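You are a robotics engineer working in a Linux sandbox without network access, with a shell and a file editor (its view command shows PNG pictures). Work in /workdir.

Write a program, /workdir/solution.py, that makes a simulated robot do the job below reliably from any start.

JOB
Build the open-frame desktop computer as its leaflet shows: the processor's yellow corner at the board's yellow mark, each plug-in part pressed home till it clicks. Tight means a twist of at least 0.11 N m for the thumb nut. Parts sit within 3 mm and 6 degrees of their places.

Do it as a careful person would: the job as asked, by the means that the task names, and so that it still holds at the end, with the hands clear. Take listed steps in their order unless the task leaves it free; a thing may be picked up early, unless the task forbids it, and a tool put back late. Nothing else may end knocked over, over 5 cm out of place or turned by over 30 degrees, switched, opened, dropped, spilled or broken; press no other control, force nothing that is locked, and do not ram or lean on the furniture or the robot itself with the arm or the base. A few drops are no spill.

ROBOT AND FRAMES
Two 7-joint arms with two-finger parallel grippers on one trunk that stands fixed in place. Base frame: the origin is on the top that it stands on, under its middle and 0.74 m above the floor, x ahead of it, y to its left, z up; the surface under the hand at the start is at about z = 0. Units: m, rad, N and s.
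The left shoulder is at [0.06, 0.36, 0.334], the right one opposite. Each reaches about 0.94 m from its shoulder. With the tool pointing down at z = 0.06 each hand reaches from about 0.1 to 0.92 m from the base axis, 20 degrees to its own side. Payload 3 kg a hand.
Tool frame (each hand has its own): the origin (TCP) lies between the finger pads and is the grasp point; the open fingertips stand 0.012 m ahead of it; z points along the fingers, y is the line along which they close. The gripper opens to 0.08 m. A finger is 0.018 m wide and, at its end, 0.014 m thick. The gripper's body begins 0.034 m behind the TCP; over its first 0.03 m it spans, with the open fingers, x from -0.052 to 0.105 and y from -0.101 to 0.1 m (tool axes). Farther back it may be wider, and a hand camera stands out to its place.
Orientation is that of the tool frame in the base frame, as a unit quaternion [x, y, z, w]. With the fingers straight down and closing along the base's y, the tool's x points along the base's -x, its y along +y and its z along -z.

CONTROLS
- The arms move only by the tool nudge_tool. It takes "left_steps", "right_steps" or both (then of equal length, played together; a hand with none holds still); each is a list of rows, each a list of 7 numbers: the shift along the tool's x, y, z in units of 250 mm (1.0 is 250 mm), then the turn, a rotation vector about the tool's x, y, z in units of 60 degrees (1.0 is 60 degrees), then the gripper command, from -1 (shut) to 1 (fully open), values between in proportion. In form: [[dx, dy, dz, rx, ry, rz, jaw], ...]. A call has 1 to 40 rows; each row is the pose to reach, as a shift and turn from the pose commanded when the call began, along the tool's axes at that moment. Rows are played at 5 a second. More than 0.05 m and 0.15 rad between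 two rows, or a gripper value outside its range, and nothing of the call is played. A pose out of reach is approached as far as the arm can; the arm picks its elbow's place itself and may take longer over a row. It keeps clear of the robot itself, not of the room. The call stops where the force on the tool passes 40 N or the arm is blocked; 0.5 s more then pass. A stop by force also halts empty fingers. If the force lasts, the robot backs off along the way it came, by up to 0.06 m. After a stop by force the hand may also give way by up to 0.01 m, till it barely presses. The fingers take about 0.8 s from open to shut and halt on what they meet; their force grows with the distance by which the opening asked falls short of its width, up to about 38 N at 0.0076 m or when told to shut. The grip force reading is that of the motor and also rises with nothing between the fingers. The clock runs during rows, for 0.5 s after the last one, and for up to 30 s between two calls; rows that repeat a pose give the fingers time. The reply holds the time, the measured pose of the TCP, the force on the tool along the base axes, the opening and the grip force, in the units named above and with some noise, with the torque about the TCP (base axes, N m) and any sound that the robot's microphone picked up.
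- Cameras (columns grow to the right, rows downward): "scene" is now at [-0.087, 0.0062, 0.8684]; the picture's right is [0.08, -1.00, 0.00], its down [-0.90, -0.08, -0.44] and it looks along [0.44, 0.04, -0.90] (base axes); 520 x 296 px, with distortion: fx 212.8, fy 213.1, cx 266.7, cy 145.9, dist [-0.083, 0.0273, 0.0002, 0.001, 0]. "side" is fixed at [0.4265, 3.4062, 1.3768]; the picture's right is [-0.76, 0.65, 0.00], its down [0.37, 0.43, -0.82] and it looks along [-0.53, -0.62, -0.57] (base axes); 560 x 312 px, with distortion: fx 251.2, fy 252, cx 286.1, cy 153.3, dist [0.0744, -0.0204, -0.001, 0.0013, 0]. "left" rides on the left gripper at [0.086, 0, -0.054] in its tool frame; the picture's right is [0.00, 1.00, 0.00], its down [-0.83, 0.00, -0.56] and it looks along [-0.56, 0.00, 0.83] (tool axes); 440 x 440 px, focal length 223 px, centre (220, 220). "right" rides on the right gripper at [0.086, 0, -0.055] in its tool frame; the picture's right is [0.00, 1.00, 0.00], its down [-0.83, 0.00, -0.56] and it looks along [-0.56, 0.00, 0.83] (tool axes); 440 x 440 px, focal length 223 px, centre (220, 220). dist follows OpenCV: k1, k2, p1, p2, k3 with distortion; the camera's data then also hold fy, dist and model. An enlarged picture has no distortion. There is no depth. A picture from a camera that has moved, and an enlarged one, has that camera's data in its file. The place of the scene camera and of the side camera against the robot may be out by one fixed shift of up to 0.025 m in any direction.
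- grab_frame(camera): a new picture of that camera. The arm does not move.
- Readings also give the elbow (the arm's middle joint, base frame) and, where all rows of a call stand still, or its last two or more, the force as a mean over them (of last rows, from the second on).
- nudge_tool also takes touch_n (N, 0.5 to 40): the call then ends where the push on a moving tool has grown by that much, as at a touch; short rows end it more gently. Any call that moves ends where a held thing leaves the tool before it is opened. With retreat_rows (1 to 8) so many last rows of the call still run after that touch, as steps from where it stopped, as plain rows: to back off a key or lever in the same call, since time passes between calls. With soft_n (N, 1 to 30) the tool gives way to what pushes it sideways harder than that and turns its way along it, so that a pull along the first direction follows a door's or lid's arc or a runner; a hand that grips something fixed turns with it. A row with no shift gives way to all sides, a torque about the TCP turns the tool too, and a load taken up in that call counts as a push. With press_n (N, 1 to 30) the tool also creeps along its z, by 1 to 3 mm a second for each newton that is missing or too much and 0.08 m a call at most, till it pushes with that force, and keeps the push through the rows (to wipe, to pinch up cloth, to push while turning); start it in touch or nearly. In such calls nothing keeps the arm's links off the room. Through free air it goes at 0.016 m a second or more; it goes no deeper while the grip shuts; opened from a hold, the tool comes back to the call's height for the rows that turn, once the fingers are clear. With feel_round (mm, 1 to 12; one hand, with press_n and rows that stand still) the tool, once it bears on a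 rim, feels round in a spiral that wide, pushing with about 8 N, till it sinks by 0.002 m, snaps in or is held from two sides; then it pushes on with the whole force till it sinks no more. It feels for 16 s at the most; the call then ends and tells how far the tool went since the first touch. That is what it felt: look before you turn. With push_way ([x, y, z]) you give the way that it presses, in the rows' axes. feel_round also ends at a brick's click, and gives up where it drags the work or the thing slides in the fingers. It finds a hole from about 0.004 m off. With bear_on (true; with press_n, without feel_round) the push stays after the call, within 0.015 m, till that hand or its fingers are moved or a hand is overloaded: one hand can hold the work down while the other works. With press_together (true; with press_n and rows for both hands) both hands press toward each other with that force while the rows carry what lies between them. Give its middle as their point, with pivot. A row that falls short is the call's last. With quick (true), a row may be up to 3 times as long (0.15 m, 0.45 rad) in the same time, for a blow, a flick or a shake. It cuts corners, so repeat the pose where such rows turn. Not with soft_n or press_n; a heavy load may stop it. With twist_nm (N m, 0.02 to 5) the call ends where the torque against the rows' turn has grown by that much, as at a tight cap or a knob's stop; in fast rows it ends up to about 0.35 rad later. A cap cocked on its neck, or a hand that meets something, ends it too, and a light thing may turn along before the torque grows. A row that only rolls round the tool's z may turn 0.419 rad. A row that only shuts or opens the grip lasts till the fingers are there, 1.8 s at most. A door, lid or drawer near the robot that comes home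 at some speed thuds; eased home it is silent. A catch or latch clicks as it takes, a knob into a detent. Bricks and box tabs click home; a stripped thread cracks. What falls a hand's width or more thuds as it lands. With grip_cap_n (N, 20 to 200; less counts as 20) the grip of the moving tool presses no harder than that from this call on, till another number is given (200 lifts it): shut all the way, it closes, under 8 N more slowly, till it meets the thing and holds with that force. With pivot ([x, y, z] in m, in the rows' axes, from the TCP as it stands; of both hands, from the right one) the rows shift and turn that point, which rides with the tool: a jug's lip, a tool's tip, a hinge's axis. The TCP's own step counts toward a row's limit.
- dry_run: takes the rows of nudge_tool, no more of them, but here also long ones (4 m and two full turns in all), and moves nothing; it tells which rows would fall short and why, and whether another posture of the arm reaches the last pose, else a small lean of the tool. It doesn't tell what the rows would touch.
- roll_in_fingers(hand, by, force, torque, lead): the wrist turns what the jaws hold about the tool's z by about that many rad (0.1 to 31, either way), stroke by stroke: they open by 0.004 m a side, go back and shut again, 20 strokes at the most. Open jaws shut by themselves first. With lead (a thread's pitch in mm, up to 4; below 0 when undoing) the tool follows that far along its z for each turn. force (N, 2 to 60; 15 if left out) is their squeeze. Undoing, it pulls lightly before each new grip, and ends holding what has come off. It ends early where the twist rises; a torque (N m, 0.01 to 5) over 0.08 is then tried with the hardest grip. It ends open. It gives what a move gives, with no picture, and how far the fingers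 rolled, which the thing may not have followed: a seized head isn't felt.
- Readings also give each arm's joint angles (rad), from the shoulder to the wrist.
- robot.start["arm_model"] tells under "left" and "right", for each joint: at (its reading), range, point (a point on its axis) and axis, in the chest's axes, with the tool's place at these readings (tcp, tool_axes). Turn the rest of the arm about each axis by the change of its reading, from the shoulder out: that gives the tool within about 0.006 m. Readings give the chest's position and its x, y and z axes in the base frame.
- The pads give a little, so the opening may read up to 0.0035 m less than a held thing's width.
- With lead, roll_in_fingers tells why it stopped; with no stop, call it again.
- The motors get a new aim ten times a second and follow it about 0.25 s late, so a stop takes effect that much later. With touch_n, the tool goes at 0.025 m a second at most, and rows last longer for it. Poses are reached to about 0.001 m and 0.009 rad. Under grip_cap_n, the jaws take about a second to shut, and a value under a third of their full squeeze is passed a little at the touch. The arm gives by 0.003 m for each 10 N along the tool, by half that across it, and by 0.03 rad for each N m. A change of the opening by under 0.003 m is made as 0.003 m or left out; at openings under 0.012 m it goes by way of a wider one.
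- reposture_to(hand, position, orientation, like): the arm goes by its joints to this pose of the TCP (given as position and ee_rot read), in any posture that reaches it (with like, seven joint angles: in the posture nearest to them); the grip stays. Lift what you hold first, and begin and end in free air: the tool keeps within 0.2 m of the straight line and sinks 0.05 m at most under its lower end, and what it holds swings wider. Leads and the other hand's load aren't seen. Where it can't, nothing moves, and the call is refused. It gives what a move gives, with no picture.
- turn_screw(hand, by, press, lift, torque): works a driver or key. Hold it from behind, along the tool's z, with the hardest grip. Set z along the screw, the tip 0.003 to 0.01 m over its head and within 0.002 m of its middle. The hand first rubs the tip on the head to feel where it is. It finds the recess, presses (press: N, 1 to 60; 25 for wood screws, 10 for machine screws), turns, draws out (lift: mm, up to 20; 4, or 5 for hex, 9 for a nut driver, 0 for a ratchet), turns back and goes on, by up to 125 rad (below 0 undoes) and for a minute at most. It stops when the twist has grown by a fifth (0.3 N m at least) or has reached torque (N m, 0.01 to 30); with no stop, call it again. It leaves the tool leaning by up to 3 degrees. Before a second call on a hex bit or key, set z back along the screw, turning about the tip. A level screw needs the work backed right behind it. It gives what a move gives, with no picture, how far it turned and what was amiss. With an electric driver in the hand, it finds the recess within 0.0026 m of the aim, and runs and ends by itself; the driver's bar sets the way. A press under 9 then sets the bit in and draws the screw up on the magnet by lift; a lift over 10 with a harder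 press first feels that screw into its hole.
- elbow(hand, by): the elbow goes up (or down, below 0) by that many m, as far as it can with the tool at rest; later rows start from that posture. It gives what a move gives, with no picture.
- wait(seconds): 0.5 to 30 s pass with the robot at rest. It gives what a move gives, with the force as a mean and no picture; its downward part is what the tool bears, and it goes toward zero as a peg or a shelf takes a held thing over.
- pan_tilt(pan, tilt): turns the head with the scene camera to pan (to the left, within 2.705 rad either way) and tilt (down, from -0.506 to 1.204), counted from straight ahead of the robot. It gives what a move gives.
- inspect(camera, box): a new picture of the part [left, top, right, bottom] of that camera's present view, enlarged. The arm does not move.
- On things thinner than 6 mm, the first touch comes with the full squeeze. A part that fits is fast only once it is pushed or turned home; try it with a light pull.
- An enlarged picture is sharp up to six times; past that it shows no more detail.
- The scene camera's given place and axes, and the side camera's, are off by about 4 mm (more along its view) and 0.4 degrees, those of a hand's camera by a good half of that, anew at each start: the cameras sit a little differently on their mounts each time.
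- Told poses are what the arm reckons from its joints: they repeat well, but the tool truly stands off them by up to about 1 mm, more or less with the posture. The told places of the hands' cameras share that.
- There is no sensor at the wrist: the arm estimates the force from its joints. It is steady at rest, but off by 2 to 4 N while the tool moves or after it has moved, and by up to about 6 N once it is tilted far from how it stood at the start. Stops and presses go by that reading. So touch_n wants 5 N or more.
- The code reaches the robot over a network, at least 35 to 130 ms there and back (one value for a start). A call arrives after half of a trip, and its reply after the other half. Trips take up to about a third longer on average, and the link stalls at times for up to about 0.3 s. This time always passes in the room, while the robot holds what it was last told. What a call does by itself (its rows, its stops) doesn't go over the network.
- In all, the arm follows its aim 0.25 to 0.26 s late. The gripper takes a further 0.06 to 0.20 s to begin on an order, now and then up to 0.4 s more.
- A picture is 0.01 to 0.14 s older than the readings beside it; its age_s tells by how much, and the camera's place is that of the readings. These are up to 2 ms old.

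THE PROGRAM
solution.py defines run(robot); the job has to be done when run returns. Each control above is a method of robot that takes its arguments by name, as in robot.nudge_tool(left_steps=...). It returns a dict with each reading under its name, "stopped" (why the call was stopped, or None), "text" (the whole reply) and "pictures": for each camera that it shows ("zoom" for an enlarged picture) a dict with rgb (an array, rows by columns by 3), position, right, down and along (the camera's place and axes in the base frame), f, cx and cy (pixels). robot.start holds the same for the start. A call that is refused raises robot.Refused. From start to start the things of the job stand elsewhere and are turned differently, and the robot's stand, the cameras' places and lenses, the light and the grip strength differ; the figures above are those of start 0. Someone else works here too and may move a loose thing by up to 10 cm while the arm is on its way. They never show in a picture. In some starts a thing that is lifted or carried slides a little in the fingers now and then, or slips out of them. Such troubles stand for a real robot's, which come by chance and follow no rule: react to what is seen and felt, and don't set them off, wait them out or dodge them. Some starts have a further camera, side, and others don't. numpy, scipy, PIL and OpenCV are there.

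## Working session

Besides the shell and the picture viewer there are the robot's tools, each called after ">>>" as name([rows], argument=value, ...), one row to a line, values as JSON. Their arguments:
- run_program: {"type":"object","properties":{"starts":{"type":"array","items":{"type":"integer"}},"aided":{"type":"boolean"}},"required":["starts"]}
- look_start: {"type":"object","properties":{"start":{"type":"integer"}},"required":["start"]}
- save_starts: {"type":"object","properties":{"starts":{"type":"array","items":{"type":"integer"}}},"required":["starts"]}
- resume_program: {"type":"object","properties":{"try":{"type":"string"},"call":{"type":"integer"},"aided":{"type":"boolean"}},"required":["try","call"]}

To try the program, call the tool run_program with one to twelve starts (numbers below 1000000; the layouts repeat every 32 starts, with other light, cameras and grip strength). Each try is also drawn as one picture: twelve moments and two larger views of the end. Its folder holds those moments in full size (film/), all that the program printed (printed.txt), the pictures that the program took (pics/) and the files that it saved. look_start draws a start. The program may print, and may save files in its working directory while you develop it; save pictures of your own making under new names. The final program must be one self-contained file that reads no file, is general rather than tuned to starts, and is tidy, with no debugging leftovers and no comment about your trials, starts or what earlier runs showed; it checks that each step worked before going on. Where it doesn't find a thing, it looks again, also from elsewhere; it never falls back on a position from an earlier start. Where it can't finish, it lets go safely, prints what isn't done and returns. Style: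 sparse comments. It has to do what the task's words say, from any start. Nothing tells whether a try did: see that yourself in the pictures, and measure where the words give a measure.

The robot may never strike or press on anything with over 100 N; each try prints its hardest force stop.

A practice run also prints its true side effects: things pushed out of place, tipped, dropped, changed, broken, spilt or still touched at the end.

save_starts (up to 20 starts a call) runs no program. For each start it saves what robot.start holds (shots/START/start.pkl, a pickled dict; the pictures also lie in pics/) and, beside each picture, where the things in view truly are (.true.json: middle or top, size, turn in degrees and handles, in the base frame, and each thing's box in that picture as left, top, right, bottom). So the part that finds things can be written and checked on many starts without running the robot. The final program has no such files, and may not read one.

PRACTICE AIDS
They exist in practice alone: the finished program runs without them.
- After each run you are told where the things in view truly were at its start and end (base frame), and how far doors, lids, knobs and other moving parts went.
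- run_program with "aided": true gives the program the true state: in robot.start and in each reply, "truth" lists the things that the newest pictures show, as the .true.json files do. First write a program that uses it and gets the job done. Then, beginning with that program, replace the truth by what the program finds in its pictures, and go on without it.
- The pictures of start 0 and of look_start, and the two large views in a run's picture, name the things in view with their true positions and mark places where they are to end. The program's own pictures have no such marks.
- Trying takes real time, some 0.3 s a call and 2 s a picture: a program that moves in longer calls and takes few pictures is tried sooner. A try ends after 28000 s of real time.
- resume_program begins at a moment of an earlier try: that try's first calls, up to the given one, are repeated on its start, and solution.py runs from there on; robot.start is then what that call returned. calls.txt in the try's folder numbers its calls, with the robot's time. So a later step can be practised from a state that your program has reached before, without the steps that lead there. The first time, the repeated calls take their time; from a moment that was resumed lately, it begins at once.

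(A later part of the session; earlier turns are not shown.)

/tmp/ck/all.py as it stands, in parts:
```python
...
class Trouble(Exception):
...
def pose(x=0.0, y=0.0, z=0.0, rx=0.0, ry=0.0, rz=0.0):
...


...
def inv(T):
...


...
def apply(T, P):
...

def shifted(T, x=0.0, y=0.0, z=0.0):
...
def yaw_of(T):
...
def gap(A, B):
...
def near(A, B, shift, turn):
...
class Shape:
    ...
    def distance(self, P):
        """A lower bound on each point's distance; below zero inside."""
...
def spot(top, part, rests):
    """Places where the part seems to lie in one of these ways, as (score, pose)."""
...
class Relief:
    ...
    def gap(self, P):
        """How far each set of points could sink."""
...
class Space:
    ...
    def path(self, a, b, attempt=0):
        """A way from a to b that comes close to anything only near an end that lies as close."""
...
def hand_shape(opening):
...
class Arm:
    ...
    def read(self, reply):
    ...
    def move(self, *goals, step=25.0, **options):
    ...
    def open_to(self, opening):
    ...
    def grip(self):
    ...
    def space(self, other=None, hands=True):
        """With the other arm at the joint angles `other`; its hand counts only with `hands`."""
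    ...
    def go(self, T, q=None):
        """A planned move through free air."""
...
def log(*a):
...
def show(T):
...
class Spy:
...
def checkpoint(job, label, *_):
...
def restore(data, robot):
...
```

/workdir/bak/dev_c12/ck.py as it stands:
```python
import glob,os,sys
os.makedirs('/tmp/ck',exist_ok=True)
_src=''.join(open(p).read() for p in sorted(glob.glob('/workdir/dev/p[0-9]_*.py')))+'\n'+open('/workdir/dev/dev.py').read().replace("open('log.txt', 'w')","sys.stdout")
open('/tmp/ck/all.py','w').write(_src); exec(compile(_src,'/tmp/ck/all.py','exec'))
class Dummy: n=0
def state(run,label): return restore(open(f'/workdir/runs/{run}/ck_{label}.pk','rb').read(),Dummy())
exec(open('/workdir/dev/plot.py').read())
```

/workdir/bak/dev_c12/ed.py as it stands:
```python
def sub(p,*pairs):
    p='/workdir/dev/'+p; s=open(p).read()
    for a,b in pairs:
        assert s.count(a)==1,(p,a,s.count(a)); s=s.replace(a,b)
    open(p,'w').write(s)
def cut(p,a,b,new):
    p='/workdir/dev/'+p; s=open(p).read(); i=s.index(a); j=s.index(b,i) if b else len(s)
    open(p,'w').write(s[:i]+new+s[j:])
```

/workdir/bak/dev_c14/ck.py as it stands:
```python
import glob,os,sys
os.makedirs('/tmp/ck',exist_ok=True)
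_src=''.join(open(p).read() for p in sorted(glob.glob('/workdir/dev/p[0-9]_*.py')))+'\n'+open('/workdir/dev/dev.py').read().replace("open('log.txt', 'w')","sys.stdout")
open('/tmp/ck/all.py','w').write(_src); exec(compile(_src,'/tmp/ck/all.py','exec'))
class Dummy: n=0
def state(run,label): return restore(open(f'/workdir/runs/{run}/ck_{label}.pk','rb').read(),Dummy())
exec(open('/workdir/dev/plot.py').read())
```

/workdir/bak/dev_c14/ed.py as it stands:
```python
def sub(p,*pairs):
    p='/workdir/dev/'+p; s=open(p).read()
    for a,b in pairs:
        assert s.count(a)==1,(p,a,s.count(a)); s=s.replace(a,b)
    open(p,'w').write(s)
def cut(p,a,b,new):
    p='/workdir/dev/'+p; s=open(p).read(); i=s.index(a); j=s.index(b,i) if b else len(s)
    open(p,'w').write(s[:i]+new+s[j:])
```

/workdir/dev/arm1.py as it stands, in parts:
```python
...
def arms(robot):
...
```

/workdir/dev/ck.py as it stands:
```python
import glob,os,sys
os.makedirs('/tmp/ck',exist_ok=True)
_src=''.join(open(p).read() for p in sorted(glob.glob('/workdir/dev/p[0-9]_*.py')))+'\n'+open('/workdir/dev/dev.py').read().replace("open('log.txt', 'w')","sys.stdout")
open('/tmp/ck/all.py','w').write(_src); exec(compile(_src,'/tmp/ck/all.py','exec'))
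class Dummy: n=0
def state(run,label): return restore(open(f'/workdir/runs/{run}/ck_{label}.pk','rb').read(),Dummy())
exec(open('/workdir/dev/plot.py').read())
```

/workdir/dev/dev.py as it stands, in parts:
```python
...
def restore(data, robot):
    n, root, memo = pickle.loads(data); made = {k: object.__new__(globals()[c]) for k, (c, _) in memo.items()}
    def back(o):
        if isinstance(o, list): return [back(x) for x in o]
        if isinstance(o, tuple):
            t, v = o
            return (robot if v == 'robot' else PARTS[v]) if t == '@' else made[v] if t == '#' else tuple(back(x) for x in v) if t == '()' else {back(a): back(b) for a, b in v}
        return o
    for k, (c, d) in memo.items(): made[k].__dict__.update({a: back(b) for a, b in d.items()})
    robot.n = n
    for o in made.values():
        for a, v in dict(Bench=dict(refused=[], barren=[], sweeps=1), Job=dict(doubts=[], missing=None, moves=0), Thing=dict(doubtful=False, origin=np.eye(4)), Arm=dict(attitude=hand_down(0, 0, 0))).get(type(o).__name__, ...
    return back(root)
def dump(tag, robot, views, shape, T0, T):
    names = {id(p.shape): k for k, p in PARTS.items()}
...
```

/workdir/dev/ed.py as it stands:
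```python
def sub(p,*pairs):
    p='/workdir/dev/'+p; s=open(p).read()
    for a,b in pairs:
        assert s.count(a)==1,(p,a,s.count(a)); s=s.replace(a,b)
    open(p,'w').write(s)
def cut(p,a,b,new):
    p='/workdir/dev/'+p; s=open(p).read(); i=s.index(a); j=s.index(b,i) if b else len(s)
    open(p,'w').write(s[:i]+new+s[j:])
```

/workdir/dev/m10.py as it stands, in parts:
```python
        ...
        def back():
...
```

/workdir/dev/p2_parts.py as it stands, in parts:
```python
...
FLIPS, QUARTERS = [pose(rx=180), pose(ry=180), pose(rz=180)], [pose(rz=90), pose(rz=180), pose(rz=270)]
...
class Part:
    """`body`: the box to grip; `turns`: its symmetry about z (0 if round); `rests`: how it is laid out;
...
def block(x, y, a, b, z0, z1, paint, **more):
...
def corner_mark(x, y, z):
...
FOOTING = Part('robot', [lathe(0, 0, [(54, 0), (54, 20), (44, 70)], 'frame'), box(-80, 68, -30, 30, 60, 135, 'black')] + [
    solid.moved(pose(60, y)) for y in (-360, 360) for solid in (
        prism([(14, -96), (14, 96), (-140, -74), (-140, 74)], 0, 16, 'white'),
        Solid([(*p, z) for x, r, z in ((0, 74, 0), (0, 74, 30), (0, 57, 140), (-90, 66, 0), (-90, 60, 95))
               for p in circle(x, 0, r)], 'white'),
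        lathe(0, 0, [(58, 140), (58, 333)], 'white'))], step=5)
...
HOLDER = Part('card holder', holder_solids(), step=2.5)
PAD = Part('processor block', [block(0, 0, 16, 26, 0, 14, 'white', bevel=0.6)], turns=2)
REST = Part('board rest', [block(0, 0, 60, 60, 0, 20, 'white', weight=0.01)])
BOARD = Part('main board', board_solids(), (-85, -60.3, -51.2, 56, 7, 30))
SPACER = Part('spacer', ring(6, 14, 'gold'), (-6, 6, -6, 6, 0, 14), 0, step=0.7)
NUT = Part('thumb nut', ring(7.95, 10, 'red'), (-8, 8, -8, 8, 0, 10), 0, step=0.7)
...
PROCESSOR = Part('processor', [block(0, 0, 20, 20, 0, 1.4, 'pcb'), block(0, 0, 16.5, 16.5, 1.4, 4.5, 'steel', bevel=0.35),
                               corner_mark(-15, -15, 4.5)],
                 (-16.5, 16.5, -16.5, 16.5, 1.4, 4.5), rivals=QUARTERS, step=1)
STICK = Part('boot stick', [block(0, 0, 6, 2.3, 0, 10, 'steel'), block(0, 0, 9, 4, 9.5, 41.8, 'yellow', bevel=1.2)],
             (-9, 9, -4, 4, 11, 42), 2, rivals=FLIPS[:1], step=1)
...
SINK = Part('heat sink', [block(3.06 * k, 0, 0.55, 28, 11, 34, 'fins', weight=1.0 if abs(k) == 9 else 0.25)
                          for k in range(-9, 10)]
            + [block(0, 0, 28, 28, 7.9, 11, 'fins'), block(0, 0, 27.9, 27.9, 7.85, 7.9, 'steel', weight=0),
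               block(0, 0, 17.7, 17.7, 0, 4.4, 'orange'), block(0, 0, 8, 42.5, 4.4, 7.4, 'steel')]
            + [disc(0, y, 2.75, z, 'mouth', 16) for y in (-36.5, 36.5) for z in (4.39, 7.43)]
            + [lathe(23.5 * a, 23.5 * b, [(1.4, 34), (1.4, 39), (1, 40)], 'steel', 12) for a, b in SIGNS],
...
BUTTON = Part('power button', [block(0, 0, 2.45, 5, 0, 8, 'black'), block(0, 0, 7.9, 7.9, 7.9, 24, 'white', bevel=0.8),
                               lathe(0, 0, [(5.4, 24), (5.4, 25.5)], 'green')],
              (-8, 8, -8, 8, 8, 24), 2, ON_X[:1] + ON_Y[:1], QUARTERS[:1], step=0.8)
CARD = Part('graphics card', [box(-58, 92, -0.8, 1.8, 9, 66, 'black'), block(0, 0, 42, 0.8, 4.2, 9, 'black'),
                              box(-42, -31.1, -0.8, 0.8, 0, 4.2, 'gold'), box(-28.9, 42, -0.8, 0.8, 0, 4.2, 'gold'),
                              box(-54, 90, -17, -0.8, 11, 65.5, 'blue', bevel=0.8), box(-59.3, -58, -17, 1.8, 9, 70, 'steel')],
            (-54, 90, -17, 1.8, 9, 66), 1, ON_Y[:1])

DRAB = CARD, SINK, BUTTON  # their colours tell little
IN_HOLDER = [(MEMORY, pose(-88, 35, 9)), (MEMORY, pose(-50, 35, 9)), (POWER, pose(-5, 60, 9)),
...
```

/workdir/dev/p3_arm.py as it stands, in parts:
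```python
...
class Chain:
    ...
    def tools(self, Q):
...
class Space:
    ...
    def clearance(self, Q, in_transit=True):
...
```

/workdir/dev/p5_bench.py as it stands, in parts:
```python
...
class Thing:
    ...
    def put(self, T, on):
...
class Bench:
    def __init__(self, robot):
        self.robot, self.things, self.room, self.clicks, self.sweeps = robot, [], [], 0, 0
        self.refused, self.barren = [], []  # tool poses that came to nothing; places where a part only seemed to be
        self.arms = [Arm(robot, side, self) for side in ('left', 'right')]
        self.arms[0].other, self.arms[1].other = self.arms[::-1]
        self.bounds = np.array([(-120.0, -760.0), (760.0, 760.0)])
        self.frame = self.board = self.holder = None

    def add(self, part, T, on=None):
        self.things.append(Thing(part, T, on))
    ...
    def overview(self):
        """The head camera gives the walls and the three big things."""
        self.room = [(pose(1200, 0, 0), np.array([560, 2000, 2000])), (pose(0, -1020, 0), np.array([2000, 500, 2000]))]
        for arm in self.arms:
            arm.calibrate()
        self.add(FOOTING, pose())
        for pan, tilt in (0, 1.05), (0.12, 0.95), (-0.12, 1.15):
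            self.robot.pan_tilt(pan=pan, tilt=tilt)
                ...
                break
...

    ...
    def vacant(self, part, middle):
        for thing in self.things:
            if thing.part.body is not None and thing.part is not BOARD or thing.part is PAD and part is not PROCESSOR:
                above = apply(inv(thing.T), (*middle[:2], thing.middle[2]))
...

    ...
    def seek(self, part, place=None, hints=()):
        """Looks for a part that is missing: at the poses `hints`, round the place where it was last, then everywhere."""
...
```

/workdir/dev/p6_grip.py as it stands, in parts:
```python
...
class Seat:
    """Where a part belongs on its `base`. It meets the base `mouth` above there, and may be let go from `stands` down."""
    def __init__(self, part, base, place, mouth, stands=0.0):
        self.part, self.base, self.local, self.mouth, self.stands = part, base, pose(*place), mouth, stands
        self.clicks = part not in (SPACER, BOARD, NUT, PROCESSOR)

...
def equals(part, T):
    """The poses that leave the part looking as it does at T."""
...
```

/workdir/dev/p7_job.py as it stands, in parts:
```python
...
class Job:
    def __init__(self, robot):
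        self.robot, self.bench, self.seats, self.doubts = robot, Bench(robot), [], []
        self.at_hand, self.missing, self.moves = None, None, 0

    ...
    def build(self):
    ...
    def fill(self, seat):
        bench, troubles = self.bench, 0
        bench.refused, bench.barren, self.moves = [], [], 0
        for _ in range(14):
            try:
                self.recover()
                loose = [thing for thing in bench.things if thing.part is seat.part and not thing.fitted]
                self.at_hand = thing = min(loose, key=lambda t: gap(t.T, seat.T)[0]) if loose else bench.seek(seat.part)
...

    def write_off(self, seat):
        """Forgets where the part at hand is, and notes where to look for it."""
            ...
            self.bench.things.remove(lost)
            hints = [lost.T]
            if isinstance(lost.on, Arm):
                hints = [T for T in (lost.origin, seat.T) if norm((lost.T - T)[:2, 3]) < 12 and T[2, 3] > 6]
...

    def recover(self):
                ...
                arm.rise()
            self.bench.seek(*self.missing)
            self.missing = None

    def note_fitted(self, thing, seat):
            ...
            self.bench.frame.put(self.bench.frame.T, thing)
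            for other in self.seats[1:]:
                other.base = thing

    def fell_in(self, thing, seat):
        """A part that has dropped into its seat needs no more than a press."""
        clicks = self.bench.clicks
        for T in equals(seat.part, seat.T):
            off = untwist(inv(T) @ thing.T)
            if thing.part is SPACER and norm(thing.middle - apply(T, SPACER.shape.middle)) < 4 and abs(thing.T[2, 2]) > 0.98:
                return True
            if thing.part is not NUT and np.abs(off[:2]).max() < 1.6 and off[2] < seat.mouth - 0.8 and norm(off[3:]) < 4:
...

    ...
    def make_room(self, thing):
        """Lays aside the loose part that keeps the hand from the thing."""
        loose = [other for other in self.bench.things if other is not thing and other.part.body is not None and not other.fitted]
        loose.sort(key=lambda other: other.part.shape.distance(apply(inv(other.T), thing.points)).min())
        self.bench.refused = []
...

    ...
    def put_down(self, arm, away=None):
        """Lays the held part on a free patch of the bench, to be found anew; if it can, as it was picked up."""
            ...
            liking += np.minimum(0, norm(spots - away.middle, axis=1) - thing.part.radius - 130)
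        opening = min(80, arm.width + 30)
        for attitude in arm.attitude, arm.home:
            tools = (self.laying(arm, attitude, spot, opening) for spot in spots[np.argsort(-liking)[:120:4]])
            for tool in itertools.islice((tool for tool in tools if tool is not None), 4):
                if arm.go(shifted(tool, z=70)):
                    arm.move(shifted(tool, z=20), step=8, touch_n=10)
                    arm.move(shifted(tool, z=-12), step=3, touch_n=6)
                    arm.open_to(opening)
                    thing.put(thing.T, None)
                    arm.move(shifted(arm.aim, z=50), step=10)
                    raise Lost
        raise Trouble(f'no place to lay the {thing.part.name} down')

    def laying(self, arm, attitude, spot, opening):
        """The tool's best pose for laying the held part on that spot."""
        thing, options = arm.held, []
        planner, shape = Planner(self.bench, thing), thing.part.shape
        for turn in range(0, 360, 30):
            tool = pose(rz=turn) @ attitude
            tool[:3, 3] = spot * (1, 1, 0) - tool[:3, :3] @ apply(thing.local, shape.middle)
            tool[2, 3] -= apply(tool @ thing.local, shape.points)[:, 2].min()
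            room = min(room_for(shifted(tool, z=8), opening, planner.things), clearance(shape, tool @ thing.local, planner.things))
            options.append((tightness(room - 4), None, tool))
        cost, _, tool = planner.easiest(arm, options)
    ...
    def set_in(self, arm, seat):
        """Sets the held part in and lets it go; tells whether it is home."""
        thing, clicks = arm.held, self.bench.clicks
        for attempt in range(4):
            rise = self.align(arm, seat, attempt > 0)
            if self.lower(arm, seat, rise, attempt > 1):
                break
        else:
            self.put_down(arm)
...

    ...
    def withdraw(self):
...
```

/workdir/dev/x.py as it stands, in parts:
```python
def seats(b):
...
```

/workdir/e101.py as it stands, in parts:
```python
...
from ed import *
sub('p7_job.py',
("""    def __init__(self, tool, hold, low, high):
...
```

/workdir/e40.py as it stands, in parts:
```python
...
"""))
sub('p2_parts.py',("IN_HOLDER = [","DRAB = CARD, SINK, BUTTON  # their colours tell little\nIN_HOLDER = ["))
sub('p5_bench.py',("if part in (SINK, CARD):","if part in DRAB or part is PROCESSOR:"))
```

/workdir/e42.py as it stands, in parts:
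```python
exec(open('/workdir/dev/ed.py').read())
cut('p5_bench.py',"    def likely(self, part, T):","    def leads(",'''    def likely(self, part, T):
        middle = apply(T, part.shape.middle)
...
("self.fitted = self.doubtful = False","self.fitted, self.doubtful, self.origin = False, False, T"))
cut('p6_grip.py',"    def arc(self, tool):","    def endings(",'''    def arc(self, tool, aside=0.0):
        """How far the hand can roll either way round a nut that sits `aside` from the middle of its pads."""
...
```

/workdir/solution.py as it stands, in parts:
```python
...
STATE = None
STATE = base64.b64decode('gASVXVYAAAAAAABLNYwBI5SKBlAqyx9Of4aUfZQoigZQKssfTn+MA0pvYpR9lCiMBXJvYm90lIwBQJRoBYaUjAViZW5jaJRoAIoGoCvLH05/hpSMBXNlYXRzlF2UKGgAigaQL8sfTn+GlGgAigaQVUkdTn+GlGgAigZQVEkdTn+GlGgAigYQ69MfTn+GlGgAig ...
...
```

View /workdir/v/a.png

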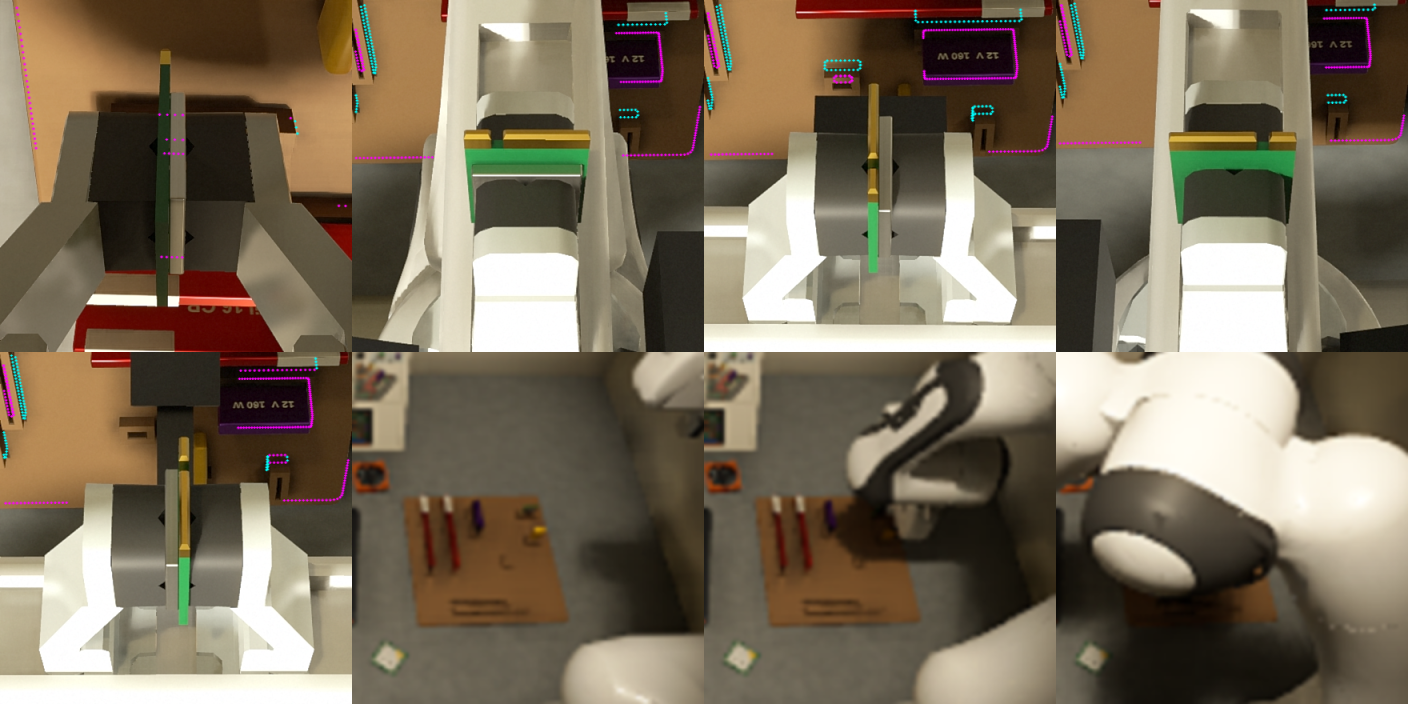

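```bash
cd /workdir && cat dev/p3_arm.py | sed -n 1,210p; cat > t53.py <<'EOF'
exec(open('/workdir/dev/ck.py').read())
job=state('042_start37','survey'); b=job.bench; arm=b.arms[1]
Q=np.array([[0.056, 0.07, -0.063, 2.78, -0.005, 0.286, -1.625],[0.138, -0.035, 0.093, 2.754, 1.025, 0.874, -1.354],[0.452, -0.138, 0.007, 2.724, 2.039, 1.466, -1.073]])
st=next(t for t in b.things if t.part is STICK)
for a,c in zip(Q,Q[1:]):
    for q in np.linspace(a,c,11):
        T=arm.chain.tools(q)[0]; h=hand_shape(4); P=apply(T,h.samples[:,:3])
        print(show(T).round(), 'low',P[:,2].min().round(), 'stick',STICK.shape.distance(apply(inv(st.T),P)).min().round(), arm.space().clearance(q)[0].round())
EOF
python3 t53.py
```

```text
# ---------------------------------------------------------------- arm postures and paths

MOUNT = pose(86.0, 0, -54.5) @ pose(ry=-34.1) @ pose(rz=90)
SHOULDERS = np.array([(60.0, 360.0), (60.0, -360.0)])
ELBOW_PLAY = 25  # the robot may set its elbow this far from where it was asked to
HAND_BALLS = np.array([(0, y, -68, 38) for y in (-68, -23, 23, 68)] + [(82, 0, -66, 33), (45, 0, -88, 22), (-38, 0, -63, 26)]
                      + [(0, y, -9, 21) for y in (-48, -16, 16, 48)], float)


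def hand_down(x, y, z, yaw=0.0, lean=0.0):
    """Fingers down, the camera toward the robot at yaw 0; a lean of 34 has the camera look straight down."""
    return pose(x, y, z, rz=yaw) @ pose(ry=180 + lean)


def beads(a, b, radius):
    n = int(norm(np.subtract(b, a)) / radius) + 2
    return np.c_[np.linspace(a, b, n), np.full(n, radius)]


STAND = np.vstack([beads((5, 0, 120), (-160, 0, 830), 22), beads((-80, 0, 100), (42, 0, 100), 35),
                   [(0, 0, 30, 54), (-120, 0, 890, 75)]]
                  + [np.r_[beads((x, y, 110), (x, y, 260), 78), beads((x - 5, y, 35), (x - 80, y, 35), 80)]
                     for x, y in SHOULDERS])


class Chain:
    """One arm's kinematics, with balls that cover its links."""

    def __init__(self, model, chest):
        self.at, self.limits = np.array(model['at']), np.array(model['range'])
        self.points = P = apply(chest, 1000 * np.array(model['point']))
        self.axes = A = unit(np.array(model['axis']))
        tool = pose(*(1000 * np.array(model['tcp'])))
        tool[:3, :3] = Rotation.from_matrix(np.array(model['tool_axes']).T).as_matrix()
        self.tool = chest @ tool
        self.K = np.array([np.cross(np.eye(3), a) for a in A])
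        fore = A[4] * np.sign(A[4] @ (P[4] - P[3]))
        balls = [(0, P[0] + s * A[1], 62) for s in (-55, 55)]
        balls += [(2, P[0] + t * (P[2] - P[0]), 60) for t in (0.3, 0.55, 0.8)]
        balls += [(2, P[3] + s * A[3], 62) for s in (-55, 55)]
        balls += [(4, P[4] - d * fore, 60) for d in (320, 250, 190)]
        balls += [(4, P[4] - d * fore + s * A[5], r) for d, r in ((125, 42), (62, 46), (0, 52)) for s in (-55, 55)]
        balls += [(6, apply(self.tool, (0, 0, -d)), 48) for d in (250, 187, 125)]
        balls += [(6, apply(self.tool, b[:3]), b[3]) for b in HAND_BALLS]
        self.link, self.middles, self.radii = (np.array(column) for column in zip(*balls))

    def links(self, Q):
        d = (np.atleast_2d(Q) - self.at)[..., None, None]
        L = np.tile(np.eye(4), (len(d), 7, 1, 1))
        L[..., :3, :3] += np.sin(d) * self.K + (1 - np.cos(d)) * (self.K @ self.K)
        L[..., :3, 3] = self.points - (L[..., :3, :3] @ self.points[..., None])[..., 0]
        for i in range(1, 7):
            L[:, i] = L[:, i - 1] @ L[:, i]
        return L

    def tools(self, Q):
        return self.links(Q)[:, 6] @ self.tool

    def balls(self, Q, load=()):
        load = np.reshape(load, (-1, 4))
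        L = self.links(Q)[:, np.r_[self.link, np.full(len(load), 6)]]
        middles = np.vstack([self.middles, apply(self.tool, load[:, :3])])
        return (L[..., :3, :3] @ middles[..., None])[..., 0] + L[..., :3, 3], np.r_[self.radii, load[:, 3]]

    def solve(self, T, Q, swing=None, rounds=45):
        """Joint angles for T from each seed in Q; `swing` asks for the elbow that far out of the upright plane."""
        Q = np.array(Q, float)
        swing = np.full(len(Q), np.nan) if swing is None else swing
        side = unit(np.cross((0, 0, 1), T[:3, 3] - 200 * T[:3, 2] - self.points[0]))
        for i in range(rounds + 1):
            L = self.links(Q)
            F = L[:, 6] @ self.tool
            a = (L[..., :3, :3] @ self.axes[..., None])[..., 0]
            p = (L[..., :3, :3] @ self.points[..., None])[..., 0] + L[..., :3, 3]
            error = np.c_[(T[:3, 3] - F[:, :3, 3]) / 300,
                          Rotation.from_matrix(T[:3, :3] @ F[:, :3, :3].transpose(0, 2, 1)).as_rotvec()]
            if i == rounds:
                return Q, norm(error, axis=1) < 1.5e-3
            asked = np.isfinite(swing) * (0.4 if i < rounds - 10 else 0.0)
            row = (np.cross(a, p[:, 3:4] - p) @ side) * (np.arange(7) < 3) / 300 * asked[:, None]
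            J = np.concatenate([np.cross(a, F[:, None, :3, 3] - p) / 300, a, row[..., None]], 2)
            error = np.c_[error, asked * (np.nan_to_num(swing) - (p[:, 3] - self.points[0]) @ side) / 300]
            for _ in range(2):
                step = np.linalg.solve(J @ J.transpose(0, 2, 1) + 2e-4 * np.eye(7), J @ error[..., None])[..., 0]
                stuck = ((Q <= self.limits[:, 0] + 0.03) & (step < 0)) | ((Q >= self.limits[:, 1] - 0.03) & (step > 0))
                if not stuck.any():
                    break
                J = J * ~stuck[..., None]
            step *= np.minimum(1, 0.4 / (norm(step, axis=1, keepdims=True) + 1e-9))
            Q = np.clip(Q + step, self.limits[:, 0] + 0.03, self.limits[:, 1] - 0.03)

    def postures(self, T, near, spare=0):
        way = T[:3, 3] - 200 * T[:3, 2] - self.points[0]
        heading = np.arctan2(way[1], way[0]) * self.axes[0, 2]
        seeds = [(s, heading, 0.25, 0, 2.3, 0, 0.9, roll) for s in (0, -90, 90, -190, 190) for roll in (-2.6, -0.8, 1.0)]
        loose = np.vstack([near, np.random.default_rng(spare).uniform(*self.limits.T, (spare, 7))])
        seeds = np.vstack([seeds, np.c_[np.full(len(loose), np.nan), loose]])
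        Q, solved = self.solve(T, seeds[:, 1:], seeds[:, 0])
        mirrored = Q[solved & (np.abs(Q[:, 2]) > 1.6)] * (1, -1, 1, 1, 1, 1, 1)
        if len(mirrored):
            mirrored[:, [0, 2]] -= np.pi * np.sign(mirrored[:, [0, 2]])
            Q, solved = (np.concatenate(pair) for pair in zip((Q, solved), self.solve(T, mirrored, rounds=6)))
        return Q[solved]

    def strain(self, Q):
        margin = np.minimum(Q - self.limits[:, 0], self.limits[:, 1] - Q)
        wanted = np.array([0.3, 0.3, 0.3, 0.14, 0.3, 0.3, 0.3])
        elbow = self.balls(Q)[0][:, 5:7, 2].mean(1)
        flipped = np.clip(np.abs(Q[:, 4]) - 0.6, 0, 1.2) * np.clip(1.5 - Q[:, 5] / 0.6, 0, 2)
        return (3 * (np.maximum(0, 1 - margin / wanted) ** 2).sum(1) + 0.35 * np.abs(Q[:, [2, 4]]).sum(1)
                + np.maximum(0, 560 - elbow) / 200 + 2 * flipped)

    def line(self, q, T, splits=4):
        """Joint angles that take the tool from q straight to T, if there are such."""
        (end,), (solved,) = self.solve(T, [q], rounds=20)
        start, middle = self.tools([q, (q + end) / 2])
        half = start @ twist(untwist(inv(start) @ T) / 2)
        if solved and near(middle, half, 4, 3):
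            return [end]
        first = splits and self.line(q, half, splits - 1)
        second = first and self.line(first[-1], T, splits - 1)
        return first + second if second else None


def box_distance(P, T, half):
    d = np.abs(apply(inv(T), P)) - half
    return norm(np.maximum(d, 0), axis=-1) + np.minimum(d.max(-1), 0)


def ball_distance(P, balls):
    square = (P * P).sum(-1)[..., None] + (balls[:, :3] ** 2).sum(1) - 2 * P @ balls[:, :3].T
    return (np.sqrt(np.maximum(square, 0)) - balls[:, 3]).min(-1)


class Space:
    """What an arm has to keep off: the room's boxes, the things' boxes, the robot's stand and the other arm."""

    def __init__(self, chain, room, things, other, load=()):
        self.chain, self.room, self.things, self.load = chain, room, things, load
        self.balls = np.vstack([STAND, np.reshape(other, (-1, 4))])

    def clearances(self, Q, in_transit=True):
        """How far the arm keeps off the robot, the room and the things."""
        B, r = self.chain.balls(Q, self.load)
        P, r = B[:, 2:], r[2:]
        hand = len(self.chain.radii) - len(HAND_BALLS) - 2
        own = ball_distance(P[:, 5:], self.balls) - r[5:] - 20 * (np.arange(5, len(r)) < hand + 7)
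        far = ball_distance(P[:, :5], self.balls[np.abs(self.balls[:, 1] - self.chain.points[0, 1]) > 1]) - r[:5]
        upper = norm(P[:, hand - 3:, None] - B[:, None, :5], axis=-1).min(2) - 60 - r[hand - 3:]
        wrist = norm(P[:, 8:hand, None] - B[:, None, :3], axis=-1).min(2) - 90 - r[8:hand]
        free = np.min([box_distance(P, *b) for b in self.room], 0) - r - ELBOW_PLAY * (np.arange(len(r)) < 8)
        low = np.min([P[..., 2]] + [box_distance(P, *b) for b in self.things], 0) - r
        if not in_transit:
            own, free, low = own[:, :hand - 5], free[:, :hand + 7], low[:, :hand]
        return np.c_[np.hstack([own, far, upper, wrist]).min(1), free.min(1), low.min(1)]

    def clearance(self, Q, in_transit=True):
        return self.clearances(Q, in_transit).min(1)

    def path(self, a, b, attempt=0):
        """A way from a to b that comes close to anything only near an end that lies as close."""
        ends, rng = np.array([a, b]), np.random.default_rng(attempt)
        slack = self.clearances(ends) - 2

        def clear_part(start, end):
            line = np.linspace(start, end, int(np.abs(end - start).max() / 0.03) + 2)
            margin = (slack + (24 - 11 * attempt) * norm(line[:, None] - ends, axis=-1)[..., None]).min(1)
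            clear = (self.clearances(line) > np.minimum(margin, 18)).all(1)
            return line[:np.argmin(np.r_[clear, False])], clear.all()

        if clear_part(a, b)[1]:
            return [a, b]
        trees, (low, high) = [[(a, None)], [(b, None)]], self.chain.limits.T
        low, high = np.fmin(low + (0.45, 0.58, 0.7, 0.5, 0.2, 0.2, 0.1), ends.min(0)), np.fmax(high - (0.45, 0.5, 0.7, 0.1, 0.2, 0.5, 0.1), ends.max(0))
        for k in range(900):
            middle = a + rng.uniform() * (b - a)
            aim = np.clip(middle + rng.normal(size=7) * min(1.2, 0.15 + k / 150), low, high)
            tips = []
            for tree in (trees if k % 2 else trees[::-1]):
                node = min(tree, key=lambda n: norm(n[0] - aim))
                line, whole = clear_part(node[0], aim)
                if not whole and len(line) < 6:
                    break
                aim = aim if whole else line[-3]
                tree.append((aim, node))
                tips.append(tree[-1])
            if len(tips) == 2 and whole:
                halves = [[], []]
                for half, node in zip(halves, tips if k % 2 else tips[::-1]):
                    while node:
                        half.append(node[0])
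                        node = node[1]
                return shortened(halves[0][::-1] + halves[1][1:], lambda start, end: clear_part(start, end)[1])
        return None


def shortened(path, passable):
    for _ in range(2):
        points = [q for a, b in zip(path, path[1:]) for q in np.linspace(a, b, 4)[:-1]] + [path[-1]]
        path, i = [points[0]], 0
        while i < len(points) - 1:
            i = next((j for j in range(len(points) - 1, i + 1, -1) if passable(points[i], points[j])), i + 1)
            path.append(points[i])
        path = path[::-1]
    return path


[ 443. -364.   93. -180.   -0.  -87.] low 81.0 stick 42.0 30.0
[ 435. -356.   93.  178.    2.  -93.] low 80.0 stick 36.0 32.0
[ 426. -346.   93.  175.    3.  -99.] low 79.0 stick 31.0 35.0
[ 417. -333.   94.  172.    5. -104.] low 79.0 stick 36.0 38.0
[ 408. -319.   96.  168.    7. -110.] low 80.0 stick 44.0 37.0
[ 400. -302.   98.  164.    9. -116.] low 81.0 stick 54.0 40.0
[ 392. -284.  102.  160.   10. -121.] low 84.0 stick 66.0 32.0
[ 385. -264.  107.  155.   11. -127.] low 89.0 stick 69.0 26.0
[ 379. -243.  114.  151.   12. -133.] low 90.0 stick 69.0 28.0
[ 373. -221.  122.  146.   12. -138.] low 89.0 stick 70.0 36.0
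[ 369. -198.  132.  140.   13. -143.] low 90.0 stick 74.0 44.0
[ 369. -198.  132.  140.   13. -143.] low 90.0 stick 74.0 44.0
[ 366. -175.  143.  135.   13. -148.] low 93.0 stick 87.0 53.0
[ 364. -152.  157.  129.   12. -153.] low 98.0 stick 99.0 62.0
[ 363. -129.  173.  123.   11. -158.] low 105.0 stick 112.0 73.0
[ 363. -107.  190.  118.   10. -162.] low 114.0 stick 124.0 77.0
[ 364.  -86.  210.  112.    9. -166.] low 126.0 stick 136.0 77.0
[ 366.  -66.  231.  106.    8. -170.] low 141.0 stick 148.0 78.0
[ 369.  -48.  254.  100.    6. -173.] low 158.0 stick 173.0 80.0
[ 372.  -31.  278.   94.    4. -176.] low 178.0 stick 198.0 82.0
[ 376.  -18.  303.   88.    2. -178.] low 197.0 stick 221.0 84.0
[ 380.   -6.  330.   82.   -0. -180.] low 211.0 stick 239.0 88.0
```

```bash
cd /workdir && grep -n -E "find base|LOST|FOUND|locate (boot|wire|memory|power m)" runs/042_start37/log.txt | cut -c1-200; grep -A1 -E "^#19[0-6] " runs/043_start37/full.txt | grep -E "^t:|^#" | cut -c1-80; grep -h -E "locate (boot|wire|memory|power m)" runs/04[12]*/log.txt | awk '{print $NF}' | awk -F, '{d=sqrt($1*$1+$2*$2); if (d>4) print $0}' | head -20
```

```text
110:find base 0.82 362.3,25.3,-0.1,-0.1,-0.0,-94.1
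368:locate boot stick 0.65 0.66 395.2,-362.9,7.5,0.2,-0.0,90.3 moved 0.3,3.9,-1.6,-0.0,0.1,-0.8
369:locate boot stick 0.58 0.7 394.4,-363.5,11.3,0.3,0.1,91.1 moved -0.8,-0.6,3.8,-0.1,0.1,0.9
392:locate wireless card 0.79 0.26 443.2,-363.3,9.6,0.0,-0.1,-89.3 moved 0.2,2.7,0.5,-0.1,-0.1,-0.4
393:locate wireless card 0.37 0.35 443.5,-363.4,9.5,0.1,-0.2,-87.3 moved 0.3,-0.1,-0.0,-0.2,-0.1,2.0
457:locate memory module 0.75 0.19 401.3,-190.7,9.3,0.1,0.0,-89.6 moved -0.4,3.0,0.1,0.0,-0.2,-0.7
458:locate memory module 0.64 0.22 401.0,-191.0,9.5,-0.3,-0.3,-89.4 moved -0.1,-0.2,0.1,-0.3,0.4,0.2
494:locate memory module 0.73 0.21 401.9,-228.1,9.1,0.0,0.0,-89.5 moved -0.4,3.6,-0.1,0.0,-0.0,-0.6
495:locate memory module 0.52 0.22 401.7,-228.2,9.3,-0.3,0.0,-89.8 moved -0.2,-0.1,0.1,-0.0,0.3,-0.2
509:locate memory module 0.8 0.18 358.1,-28.1,32.6,0.1,-0.0,-95.4 moved -0.1,-0.7,1.9,-0.0,-0.2,0.1
550:locate power module 0.65 0.17 427.3,-274.6,8.9,-0.1,0.5,90.4 moved -0.9,1.8,-0.3,-0.5,-0.1,-0.7
551:locate power module 0.53 0.41 427.3,-275.1,11.1,0.1,0.6,90.5 moved 0.1,-0.4,2.2,-0.1,0.2,0.1
#190 wait {'seconds': 0.5} 
t: 278.0
#191 inspect {'camera': 'right', 'box': [157.83058131186766, 240.98795917383615,
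#192 reposture_to {'hand': 'right', 'position': [0.3690346231513914, -0.19890455
t: 280.4
#193 reposture_to {'hand': 'right', 'position': [0.37984363322924497, -0.0059450
t: 282.6
#194 reposture_to {'hand': 'left', 'position': [0.3804485123226796, 0.0570825658
t: 284.7
#195 wait {'seconds': 0.5} 
t: 285.8
#196 inspect {'camera': 'left', 'box': [183.7083657185955, 180.9986153640881, 25
-4.0,0.2,1.3,-0.0,0.2,-0.0
```

```bash
cd /workdir && cp -r dev bak/dev_c15a && python3 - <<'EOF'
import sys; sys.path.insert(0,'dev')
from ed import *
sub('p2_parts.py',
("""PAD = Part('processor block', [block(0, 0, 16, 26, 0, 14, 'white', bevel=0.6)], turns=2)""",
 """PAD = Part('processor block', [block(0, 0, 16, 26, 0, 14, 'white', bevel=0.6)], (-16, 16, -26, 26, 0, 14), rivals=FLIPS)"""),
("""                               corner_mark(-15, -15, 4.5)],""","""                               block(0, 0, 19.9, 19.9, -0.02, 0, 'green', weight=0), corner_mark(-15, -15, 4.5)],"""),
("DRAB = CARD, SINK, BUTTON ","DRAB = CARD, SINK, BUTTON, PAD "))
sub('p5_bench.py',
("if thing.part.body is not None and thing.part is not BOARD or thing.part is PAD and part is not PROCESSOR:",
 "if thing.part.body is not None and thing.part is not BOARD and (thing.part, part) != (PAD, PROCESSOR):"))
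sub('p6_grip.py',("self.clicks = part not in (SPACER, BOARD, NUT, PROCESSOR)","self.clicks = part not in (SPACER, BOARD, NUT, PROCESSOR, PAD)"))
sub('p7_job.py',
("self.at_hand, self.missing, self.moves = None, None, 0","self.at_hand, self.missing, self.fell, self.moves = None, None, False, 0"),
("""        bench.refused, bench.barren, self.moves = [], [], 0
        for _ in range(14):""","""        bench.refused, bench.barren, self.moves = [], [], 0
        if seat.part is PAD:
            self.at_hand = next(thing for thing in bench.things if thing.part is PAD)
            self.write_off(seat)
        for _ in range(14):"""),
("""            hints = [lost.T]
            if isinstance(lost.on, Arm):""","""            hints, self.fell = [lost.T], isinstance(lost.on, Arm)
            if self.fell:"""),
("""            self.bench.seek(*self.missing)
            self.missing = None
""","""            found, self.missing = self.bench.seek(*self.missing), None
            if self.fell and found.part.radius > 35:
                self.mind_block(found)

    def mind_block(self, fallen):
        \"\"\"A part that fell near the processor's block may have knocked it away; seeing to that becomes the last step.\"\"\"
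        for thing in self.bench.things:
            if thing.part is PAD and self.seats[-1].part is not PAD and gap(thing.T, fallen.T)[0] < fallen.part.radius + 100:
                self.seats.append(Seat(PAD, self.bench.footing, (*thing.T[:2, 3], 0, 0, 0, yaw_of(thing.T)), 0))
"""),
("""            for other in self.seats[1:]:
                other.base = thing
""","""            for other in self.seats[1:]:
                other.base = other.base if other.part is PAD else thing
"""),
("""        clicks = self.bench.clicks
        for T in equals(seat.part, seat.T):""","""        clicks = self.bench.clicks
        if thing.part is PAD:
            thing.put(min((thing.T @ turn for turn in [pose(), *PAD.rivals]), key=lambda T: gap(T, seat.T)[1]), None)
            return near(thing.T, seat.T, 30, 20)
        for T in equals(seat.part, seat.T):"""),
("""        loose = [other for other in self.bench.things if other is not thing and other.part.body is not None and not other.fitted]
""","""        needed = {seat.part for seat in self.seats} - {PAD}
        loose = [other for other in self.bench.things if other is not thing and other.part in needed and not other.fitted]
"""),
("""        thing, clicks = arm.held, self.bench.clicks
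        for attempt in range(4):
            rise""","""        thing, clicks = arm.held, self.bench.clicks
        if seat.part is PAD:
            self.lay(arm, seat.T @ arm.grip.T)
            self.put_down(arm)
        for attempt in range(4):
            rise"""),
("""        opening = min(80, arm.width + 30)
        for attitude in arm.attitude, arm.home:
            tools = (self.laying(arm, attitude, spot, opening) for spot in spots[np.argsort(-liking)[:120:4]])
            for tool in itertools.islice((tool for tool in tools if tool is not None), 4):
                if arm.go(shifted(tool, z=70)):
                    arm.move(shifted(tool, z=20), step=8, touch_n=10)
                    arm.move(shifted(tool, z=-12), step=3, touch_n=6)
                    arm.open_to(opening)
                    thing.put(thing.T, None)
                    arm.move(shifted(arm.aim, z=50), step=10)
                    raise Lost
        raise Trouble(f'no place to lay the {thing.part.name} down')

    def laying(self, arm, attitude, spot, opening):
        \"\"\"The tool's best pose for laying the held part on that spot.\"\"\"
        thing, options = arm.held, []
""","""        for attitude in arm.attitude, arm.home:
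            tools = (self.laying(arm, attitude, spot) for spot in spots[np.argsort(-liking)[:120:4]])
            for tool in itertools.islice((tool for tool in tools if tool is not None), 4):
                self.lay(arm, tool)
        self.lay(arm, thing.origin @ arm.grip.T, 12)
        raise Trouble(f'no place to lay the {thing.part.name} down')

    def lay(self, arm, tool, wider=30):
        \"\"\"Lowers the held part till it touches and lets it go; returns only if the hand can't get there.\"\"\"
        thing = arm.held
        if arm.go(shifted(tool, z=70)):
            arm.move(shifted(tool, z=20), step=8, touch_n=10)
            arm.move(shifted(tool, z=-12), step=3, touch_n=6)
            arm.open_to(arm.width + wider)
            thing.put(thing.T, None)
            arm.move(shifted(arm.aim, z=50), step=10)
            raise Lost

    def laying(self, arm, attitude, spot):
        \"\"\"The tool's best pose for laying the held part on that spot.\"\"\"
        thing, options, opening = arm.held, [], min(80, arm.width + 30)
"""))
sub('p5_bench.py',("        self.add(FOOTING, pose())\n",""),
("        self.frame = self.board = self.holder = None\n","        self.frame = self.board = self.holder = None\n        self.footing = self.add(FOOTING, pose())\n"))
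sub('dev.py',("Job=dict(doubts=[], missing=None, moves=0)","Job=dict(doubts=[], missing=None, moves=0, fell=False)"),
("    return back(root)\n","    job = back(root); job.bench.footing = job.bench.things[0]\n    return job\n"))
EOF
grep -n "seats\[1:\]" -B8 dev/p7_job.py | head -30; grep -n -E "checkpoint|LOST|left the tool" runs/042_start42/log.txt | cut -c1-220 | tail -8; cat dev/m10.py; cat mk.py
```

```text
133-
134-    def note_fitted(self, thing, seat):
135-        thing.put(seat.T, seat.base)
136-        thing.fitted = True
137-        if seat.part is BOARD:
138-            thing.put(thing.T, None)
139-            self.bench.board = thing
140-            self.bench.frame.put(self.bench.frame.T, thing)
141:            for other in self.seats[1:]:
286:== checkpoint 12 call 899 t 1660.2 real 1287
334:== checkpoint 11 call 1041 t 1953.5 real 1513
357:== checkpoint 10 call 1095 t 2031.5 real 1578
375:== checkpoint 9 call 1137 t 2086.1 real 1627
400:== checkpoint 8 call 1182 t 2145.4 real 1677
420:== checkpoint 7 call 1219 t 2193.7 real 1719
427:#1239 reposture_to {} z 133.8 F -0.7,2.3,0.0 Mz 0.04 w 0.0 stopped (left hand): the held thing left the tool; the commanded pose is now the measured one
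428:LOST heat sink 499.9,44.1,110.0,-4.4,3.0,94.3
def run(robot):
    robot=Spy(robot)
    try:
        job=restore(STATE,robot); arm=job.bench.arms[0]; arm.read(robot.start); arm.aim=arm.T; arm.jaw=0
        a=arm.q.copy(); b=np.array([1.06,0.43,0,2.14,0,0.56,1.09]); log('limits',arm.chain.limits.T)
        b=arm.chain.solve(hand_down(340,-137,250),[b])[0][0]
        def sw(q):
            ok=arm.swing(q); return ok
        def back():
            for q in np.linspace(arm.q,a,14)[1:]: sw(q)
            log('back',np.abs(arm.q-a).max())
        for n in (1,3,6,12):
            out=''.join('.' if sw(q) else 'X' for q in np.linspace(a,b,n+1)[1:]); log('steps',n,out,arm.q)
            if '.' in out: back()
        T=arm.chain.tools(b)[0]
        try:
            arm.read(robot.reposture_to(hand='left',position=(T[:3,3]/1000).tolist(),orientation=Rotation.from_matrix(T[:3,:3]).as_quat().tolist())); arm.aim=arm.T; log('no like',arm.q); back()
        except robot.Refused: log('no like refused')
        ok=arm.move(*arm.chain.tools(np.linspace(arm.q,b,12)[1:])); log('rows',ok,arm.q,b,arm.text[:200])
        log('then swing',sw(b),arm.q)
    except Exception: log('EXC',traceback.format_exc()); print('EXC')
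"""mk.py final | mk.py dev [main.py] [TRY LABEL]"""
import sys,glob,base64,pickle,re
parts=sorted(glob.glob('dev/p[0-9]_*.py'))
src=''.join(open(p).read() for p in parts)
if sys.argv[1]=='final':
    src=''.join(l for l in src.splitlines(True) if not l.rstrip().endswith('#dbg'))
    src=src.rstrip()+'\n'
else:
    src+='\n'+open('dev/dev.py').read()+'\nSTATE = None\n'
    if len(sys.argv)>4:
        d=open(f'runs/{sys.argv[3]}/ck_{sys.argv[4]}.pk','rb').read()
        src+='STATE = base64.b64decode(%r)\n'%base64.b64encode(d).decode(); print('try',sys.argv[3],'call',pickle.loads(d)[0])
    src+=open('dev/'+sys.argv[2]).read()
open('solution.py','w').write(src); compile(src,'solution.py','exec')
```

```bash
cd /workdir && python3 - <<'EOF'
import sys; sys.path.insert(0,'dev')
from ed import *
sub('p7_job.py',("""            for other in self.seats[1:]:
                other.base = other.base if other.part is PAD else thing
""","""            for other in self.seats:
                if other.base.part is BOARD:
                    other.base = thing
"""))
EOF
cat > dev/m12.py <<'EOF'
def run(robot):
    robot=Spy(robot)
    try:
        job=restore(STATE,robot); robot.n=1239
        for a in job.bench.arms: a.read(robot.start); a.aim=a.T; a.jaw=0
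        job.bench.things.remove(next(t for t in job.bench.things if t.part is SINK))
        job.missing,job.fell=(SINK,np.array([500,44,130.]),[]),True
        try:
            job.fill(job.seats[0]); del job.seats[:-1]; checkpoint(job,'sink'); job.build()
        except (Trouble, robot.Refused) as e:
            log('STOPPED',e,traceback.format_exc()); print('Stopped:',e,len(job.seats))
        job.withdraw(); log('END',robot.n,robot.t,job.doubts); print(job.doubts)
    except Exception: log('EXC',traceback.format_exc()); print('EXC')
EOF
python3 mk.py dev m12.py 042_start42 7; grep -n "reposture" runs/042_start42/calls.txt | awk -F: '$1>880 && $1<1000' | head -3; grep -c . runs/042_start42/calls.txt; sed -n 1p runs/042_start42/calls.txt; grep -n "left the tool" runs/042_start42/calls.txt | cut -c1-200
```

```text
try 042_start42 call 1219
886:886 1660.2 s reposture_to
888:888 1667.0 s reposture_to
889:889 1669.1 s reposture_to
2159
1 1.4 s nudge_tool
```

```bash
cd /workdir && grep -A2 "^#1239 " runs/042_start42/full.txt | cut -c1-100; grep -A4 "^#1239 " runs/042_start42/full.txt | grep "^t:"; awk '$2>2205 && $2<2222' runs/042_start42/calls.txt
```

```text
#1239 reposture_to {'hand': 'left', 'position': [0.49662471678491804, 0.04688384912257993, 0.1329649
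t: 2224.1
left_position: [0.4978, 0.0451, 0.1338]
t: 2224.1
1212 2206.1 s wait
1213 2206.2 s inspect
1214 2207.8 s reposture_to
1215 2208.8 s reposture_to
1216 2209.9 s wait
1217 2210.0 s inspect
1218 2211.9 s nudge_tool
1219 2214.6 s nudge_tool
1220 2215.4 s nudge_tool
1221 2217.1 s nudge_tool
1222 2218.9 s nudge_tool
1223 2219.8 s reposture_to
1224 2221.0 s wait
1225 2221.1 s inspect
```

```bash
cd /workdir && sed -n 1225,1228p runs/042_start42/calls.txt
```

```text
1225 2221.1 s inspect
1226 2224.1 s reposture_to
1227 2226.7 s reposture_to
1228 2227.7 s wait
```

>>> resume_program(try="042_start42", call=1226)

```text
start 42: the program ran to its end; ended at 2687 s after 272 calls; force stops 6, the hardest at 53 N; side effects: none; picture: runs/044_start42/film.png
truly, at the start (base frame, m): open computer frame middle [0.349, 0.043, 0.019], turned -86.0 degrees; main board middle [0.283, 0.271, 0.036], turned -95.0 degrees; brass spacer middle [0.576, 0.395, 0.007], turned 131.0 degrees; processor middle [0.478, 0.209, 0.002], turned 79.0 degrees; thumb nut middle [0.463, 0.347, 0.005], turned 103.0 degrees; thumb nut middle [0.47, 0.286, 0.005], turned 11.0 degrees; thumb nut middle [0.538, 0.486, 0.005], turned 59.0 degrees; thumb nut middle [0.529, 0.3, 0.005], turned 1.0 degrees; memory module middle [0.376, -0.147, 0.026], turned -86.0 degrees; memory module middle [0.378, -0.185, 0.026], turned -86.0 degrees; graphics card middle [0.164, -0.213, 0.014], turned -21.0 degrees; wireless card middle [0.425, -0.317, 0.025], turned -86.0 degrees; boot stick middle [0.377, -0.32, 0.03], turned -86.0 degrees; power module middle [0.406, -0.228, 0.029], turned -86.0 degrees; power button module middle [0.345, -0.307, 0.016], turned 69.0 degrees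; drive module middle [0.532, -0.308, 0.007], turned 65.0 degrees
truly, at the end (base frame, m): open computer frame middle [0.375, 0.09, 0.019], turned -64.0 degrees; main board middle [0.375, 0.09, 0.042], turned -64.0 degrees; brass spacer middle [0.41, 0.191, 0.019], turned 163.0 degrees; brass spacer middle [0.476, 0.054, 0.019], turned 0.0 degrees; processor middle [0.48, 0.239, 0.002], turned 78.0 degrees; thumb nut middle [0.463, 0.347, 0.005], turned 103.0 degrees; thumb nut middle [0.273, 0.125, 0.034], turned -1.0 degrees; thumb nut middle [0.401, 0.001, 0.019], turned 21.0 degrees; thumb nut middle [0.387, 0.307, 0.007], turned -108.0 degrees; memory module middle [0.375, -0.147, 0.026], turned -87.0 degrees; memory module middle [0.377, -0.185, 0.026], turned -87.0 degrees; graphics card middle [0.164, -0.213, 0.014], turned -21.0 degrees; wireless card middle [0.378, 0.062, 0.037], turned -153.0 degrees; boot stick middle [0.388, 0.042, 0.038], turned -64.0 degrees; power module middle [0.405, -0.228, 0.029], turned -87.0 degrees; power button module middle [0.344, -0.307, 0.016], turned 69.0 degrees
[]
```

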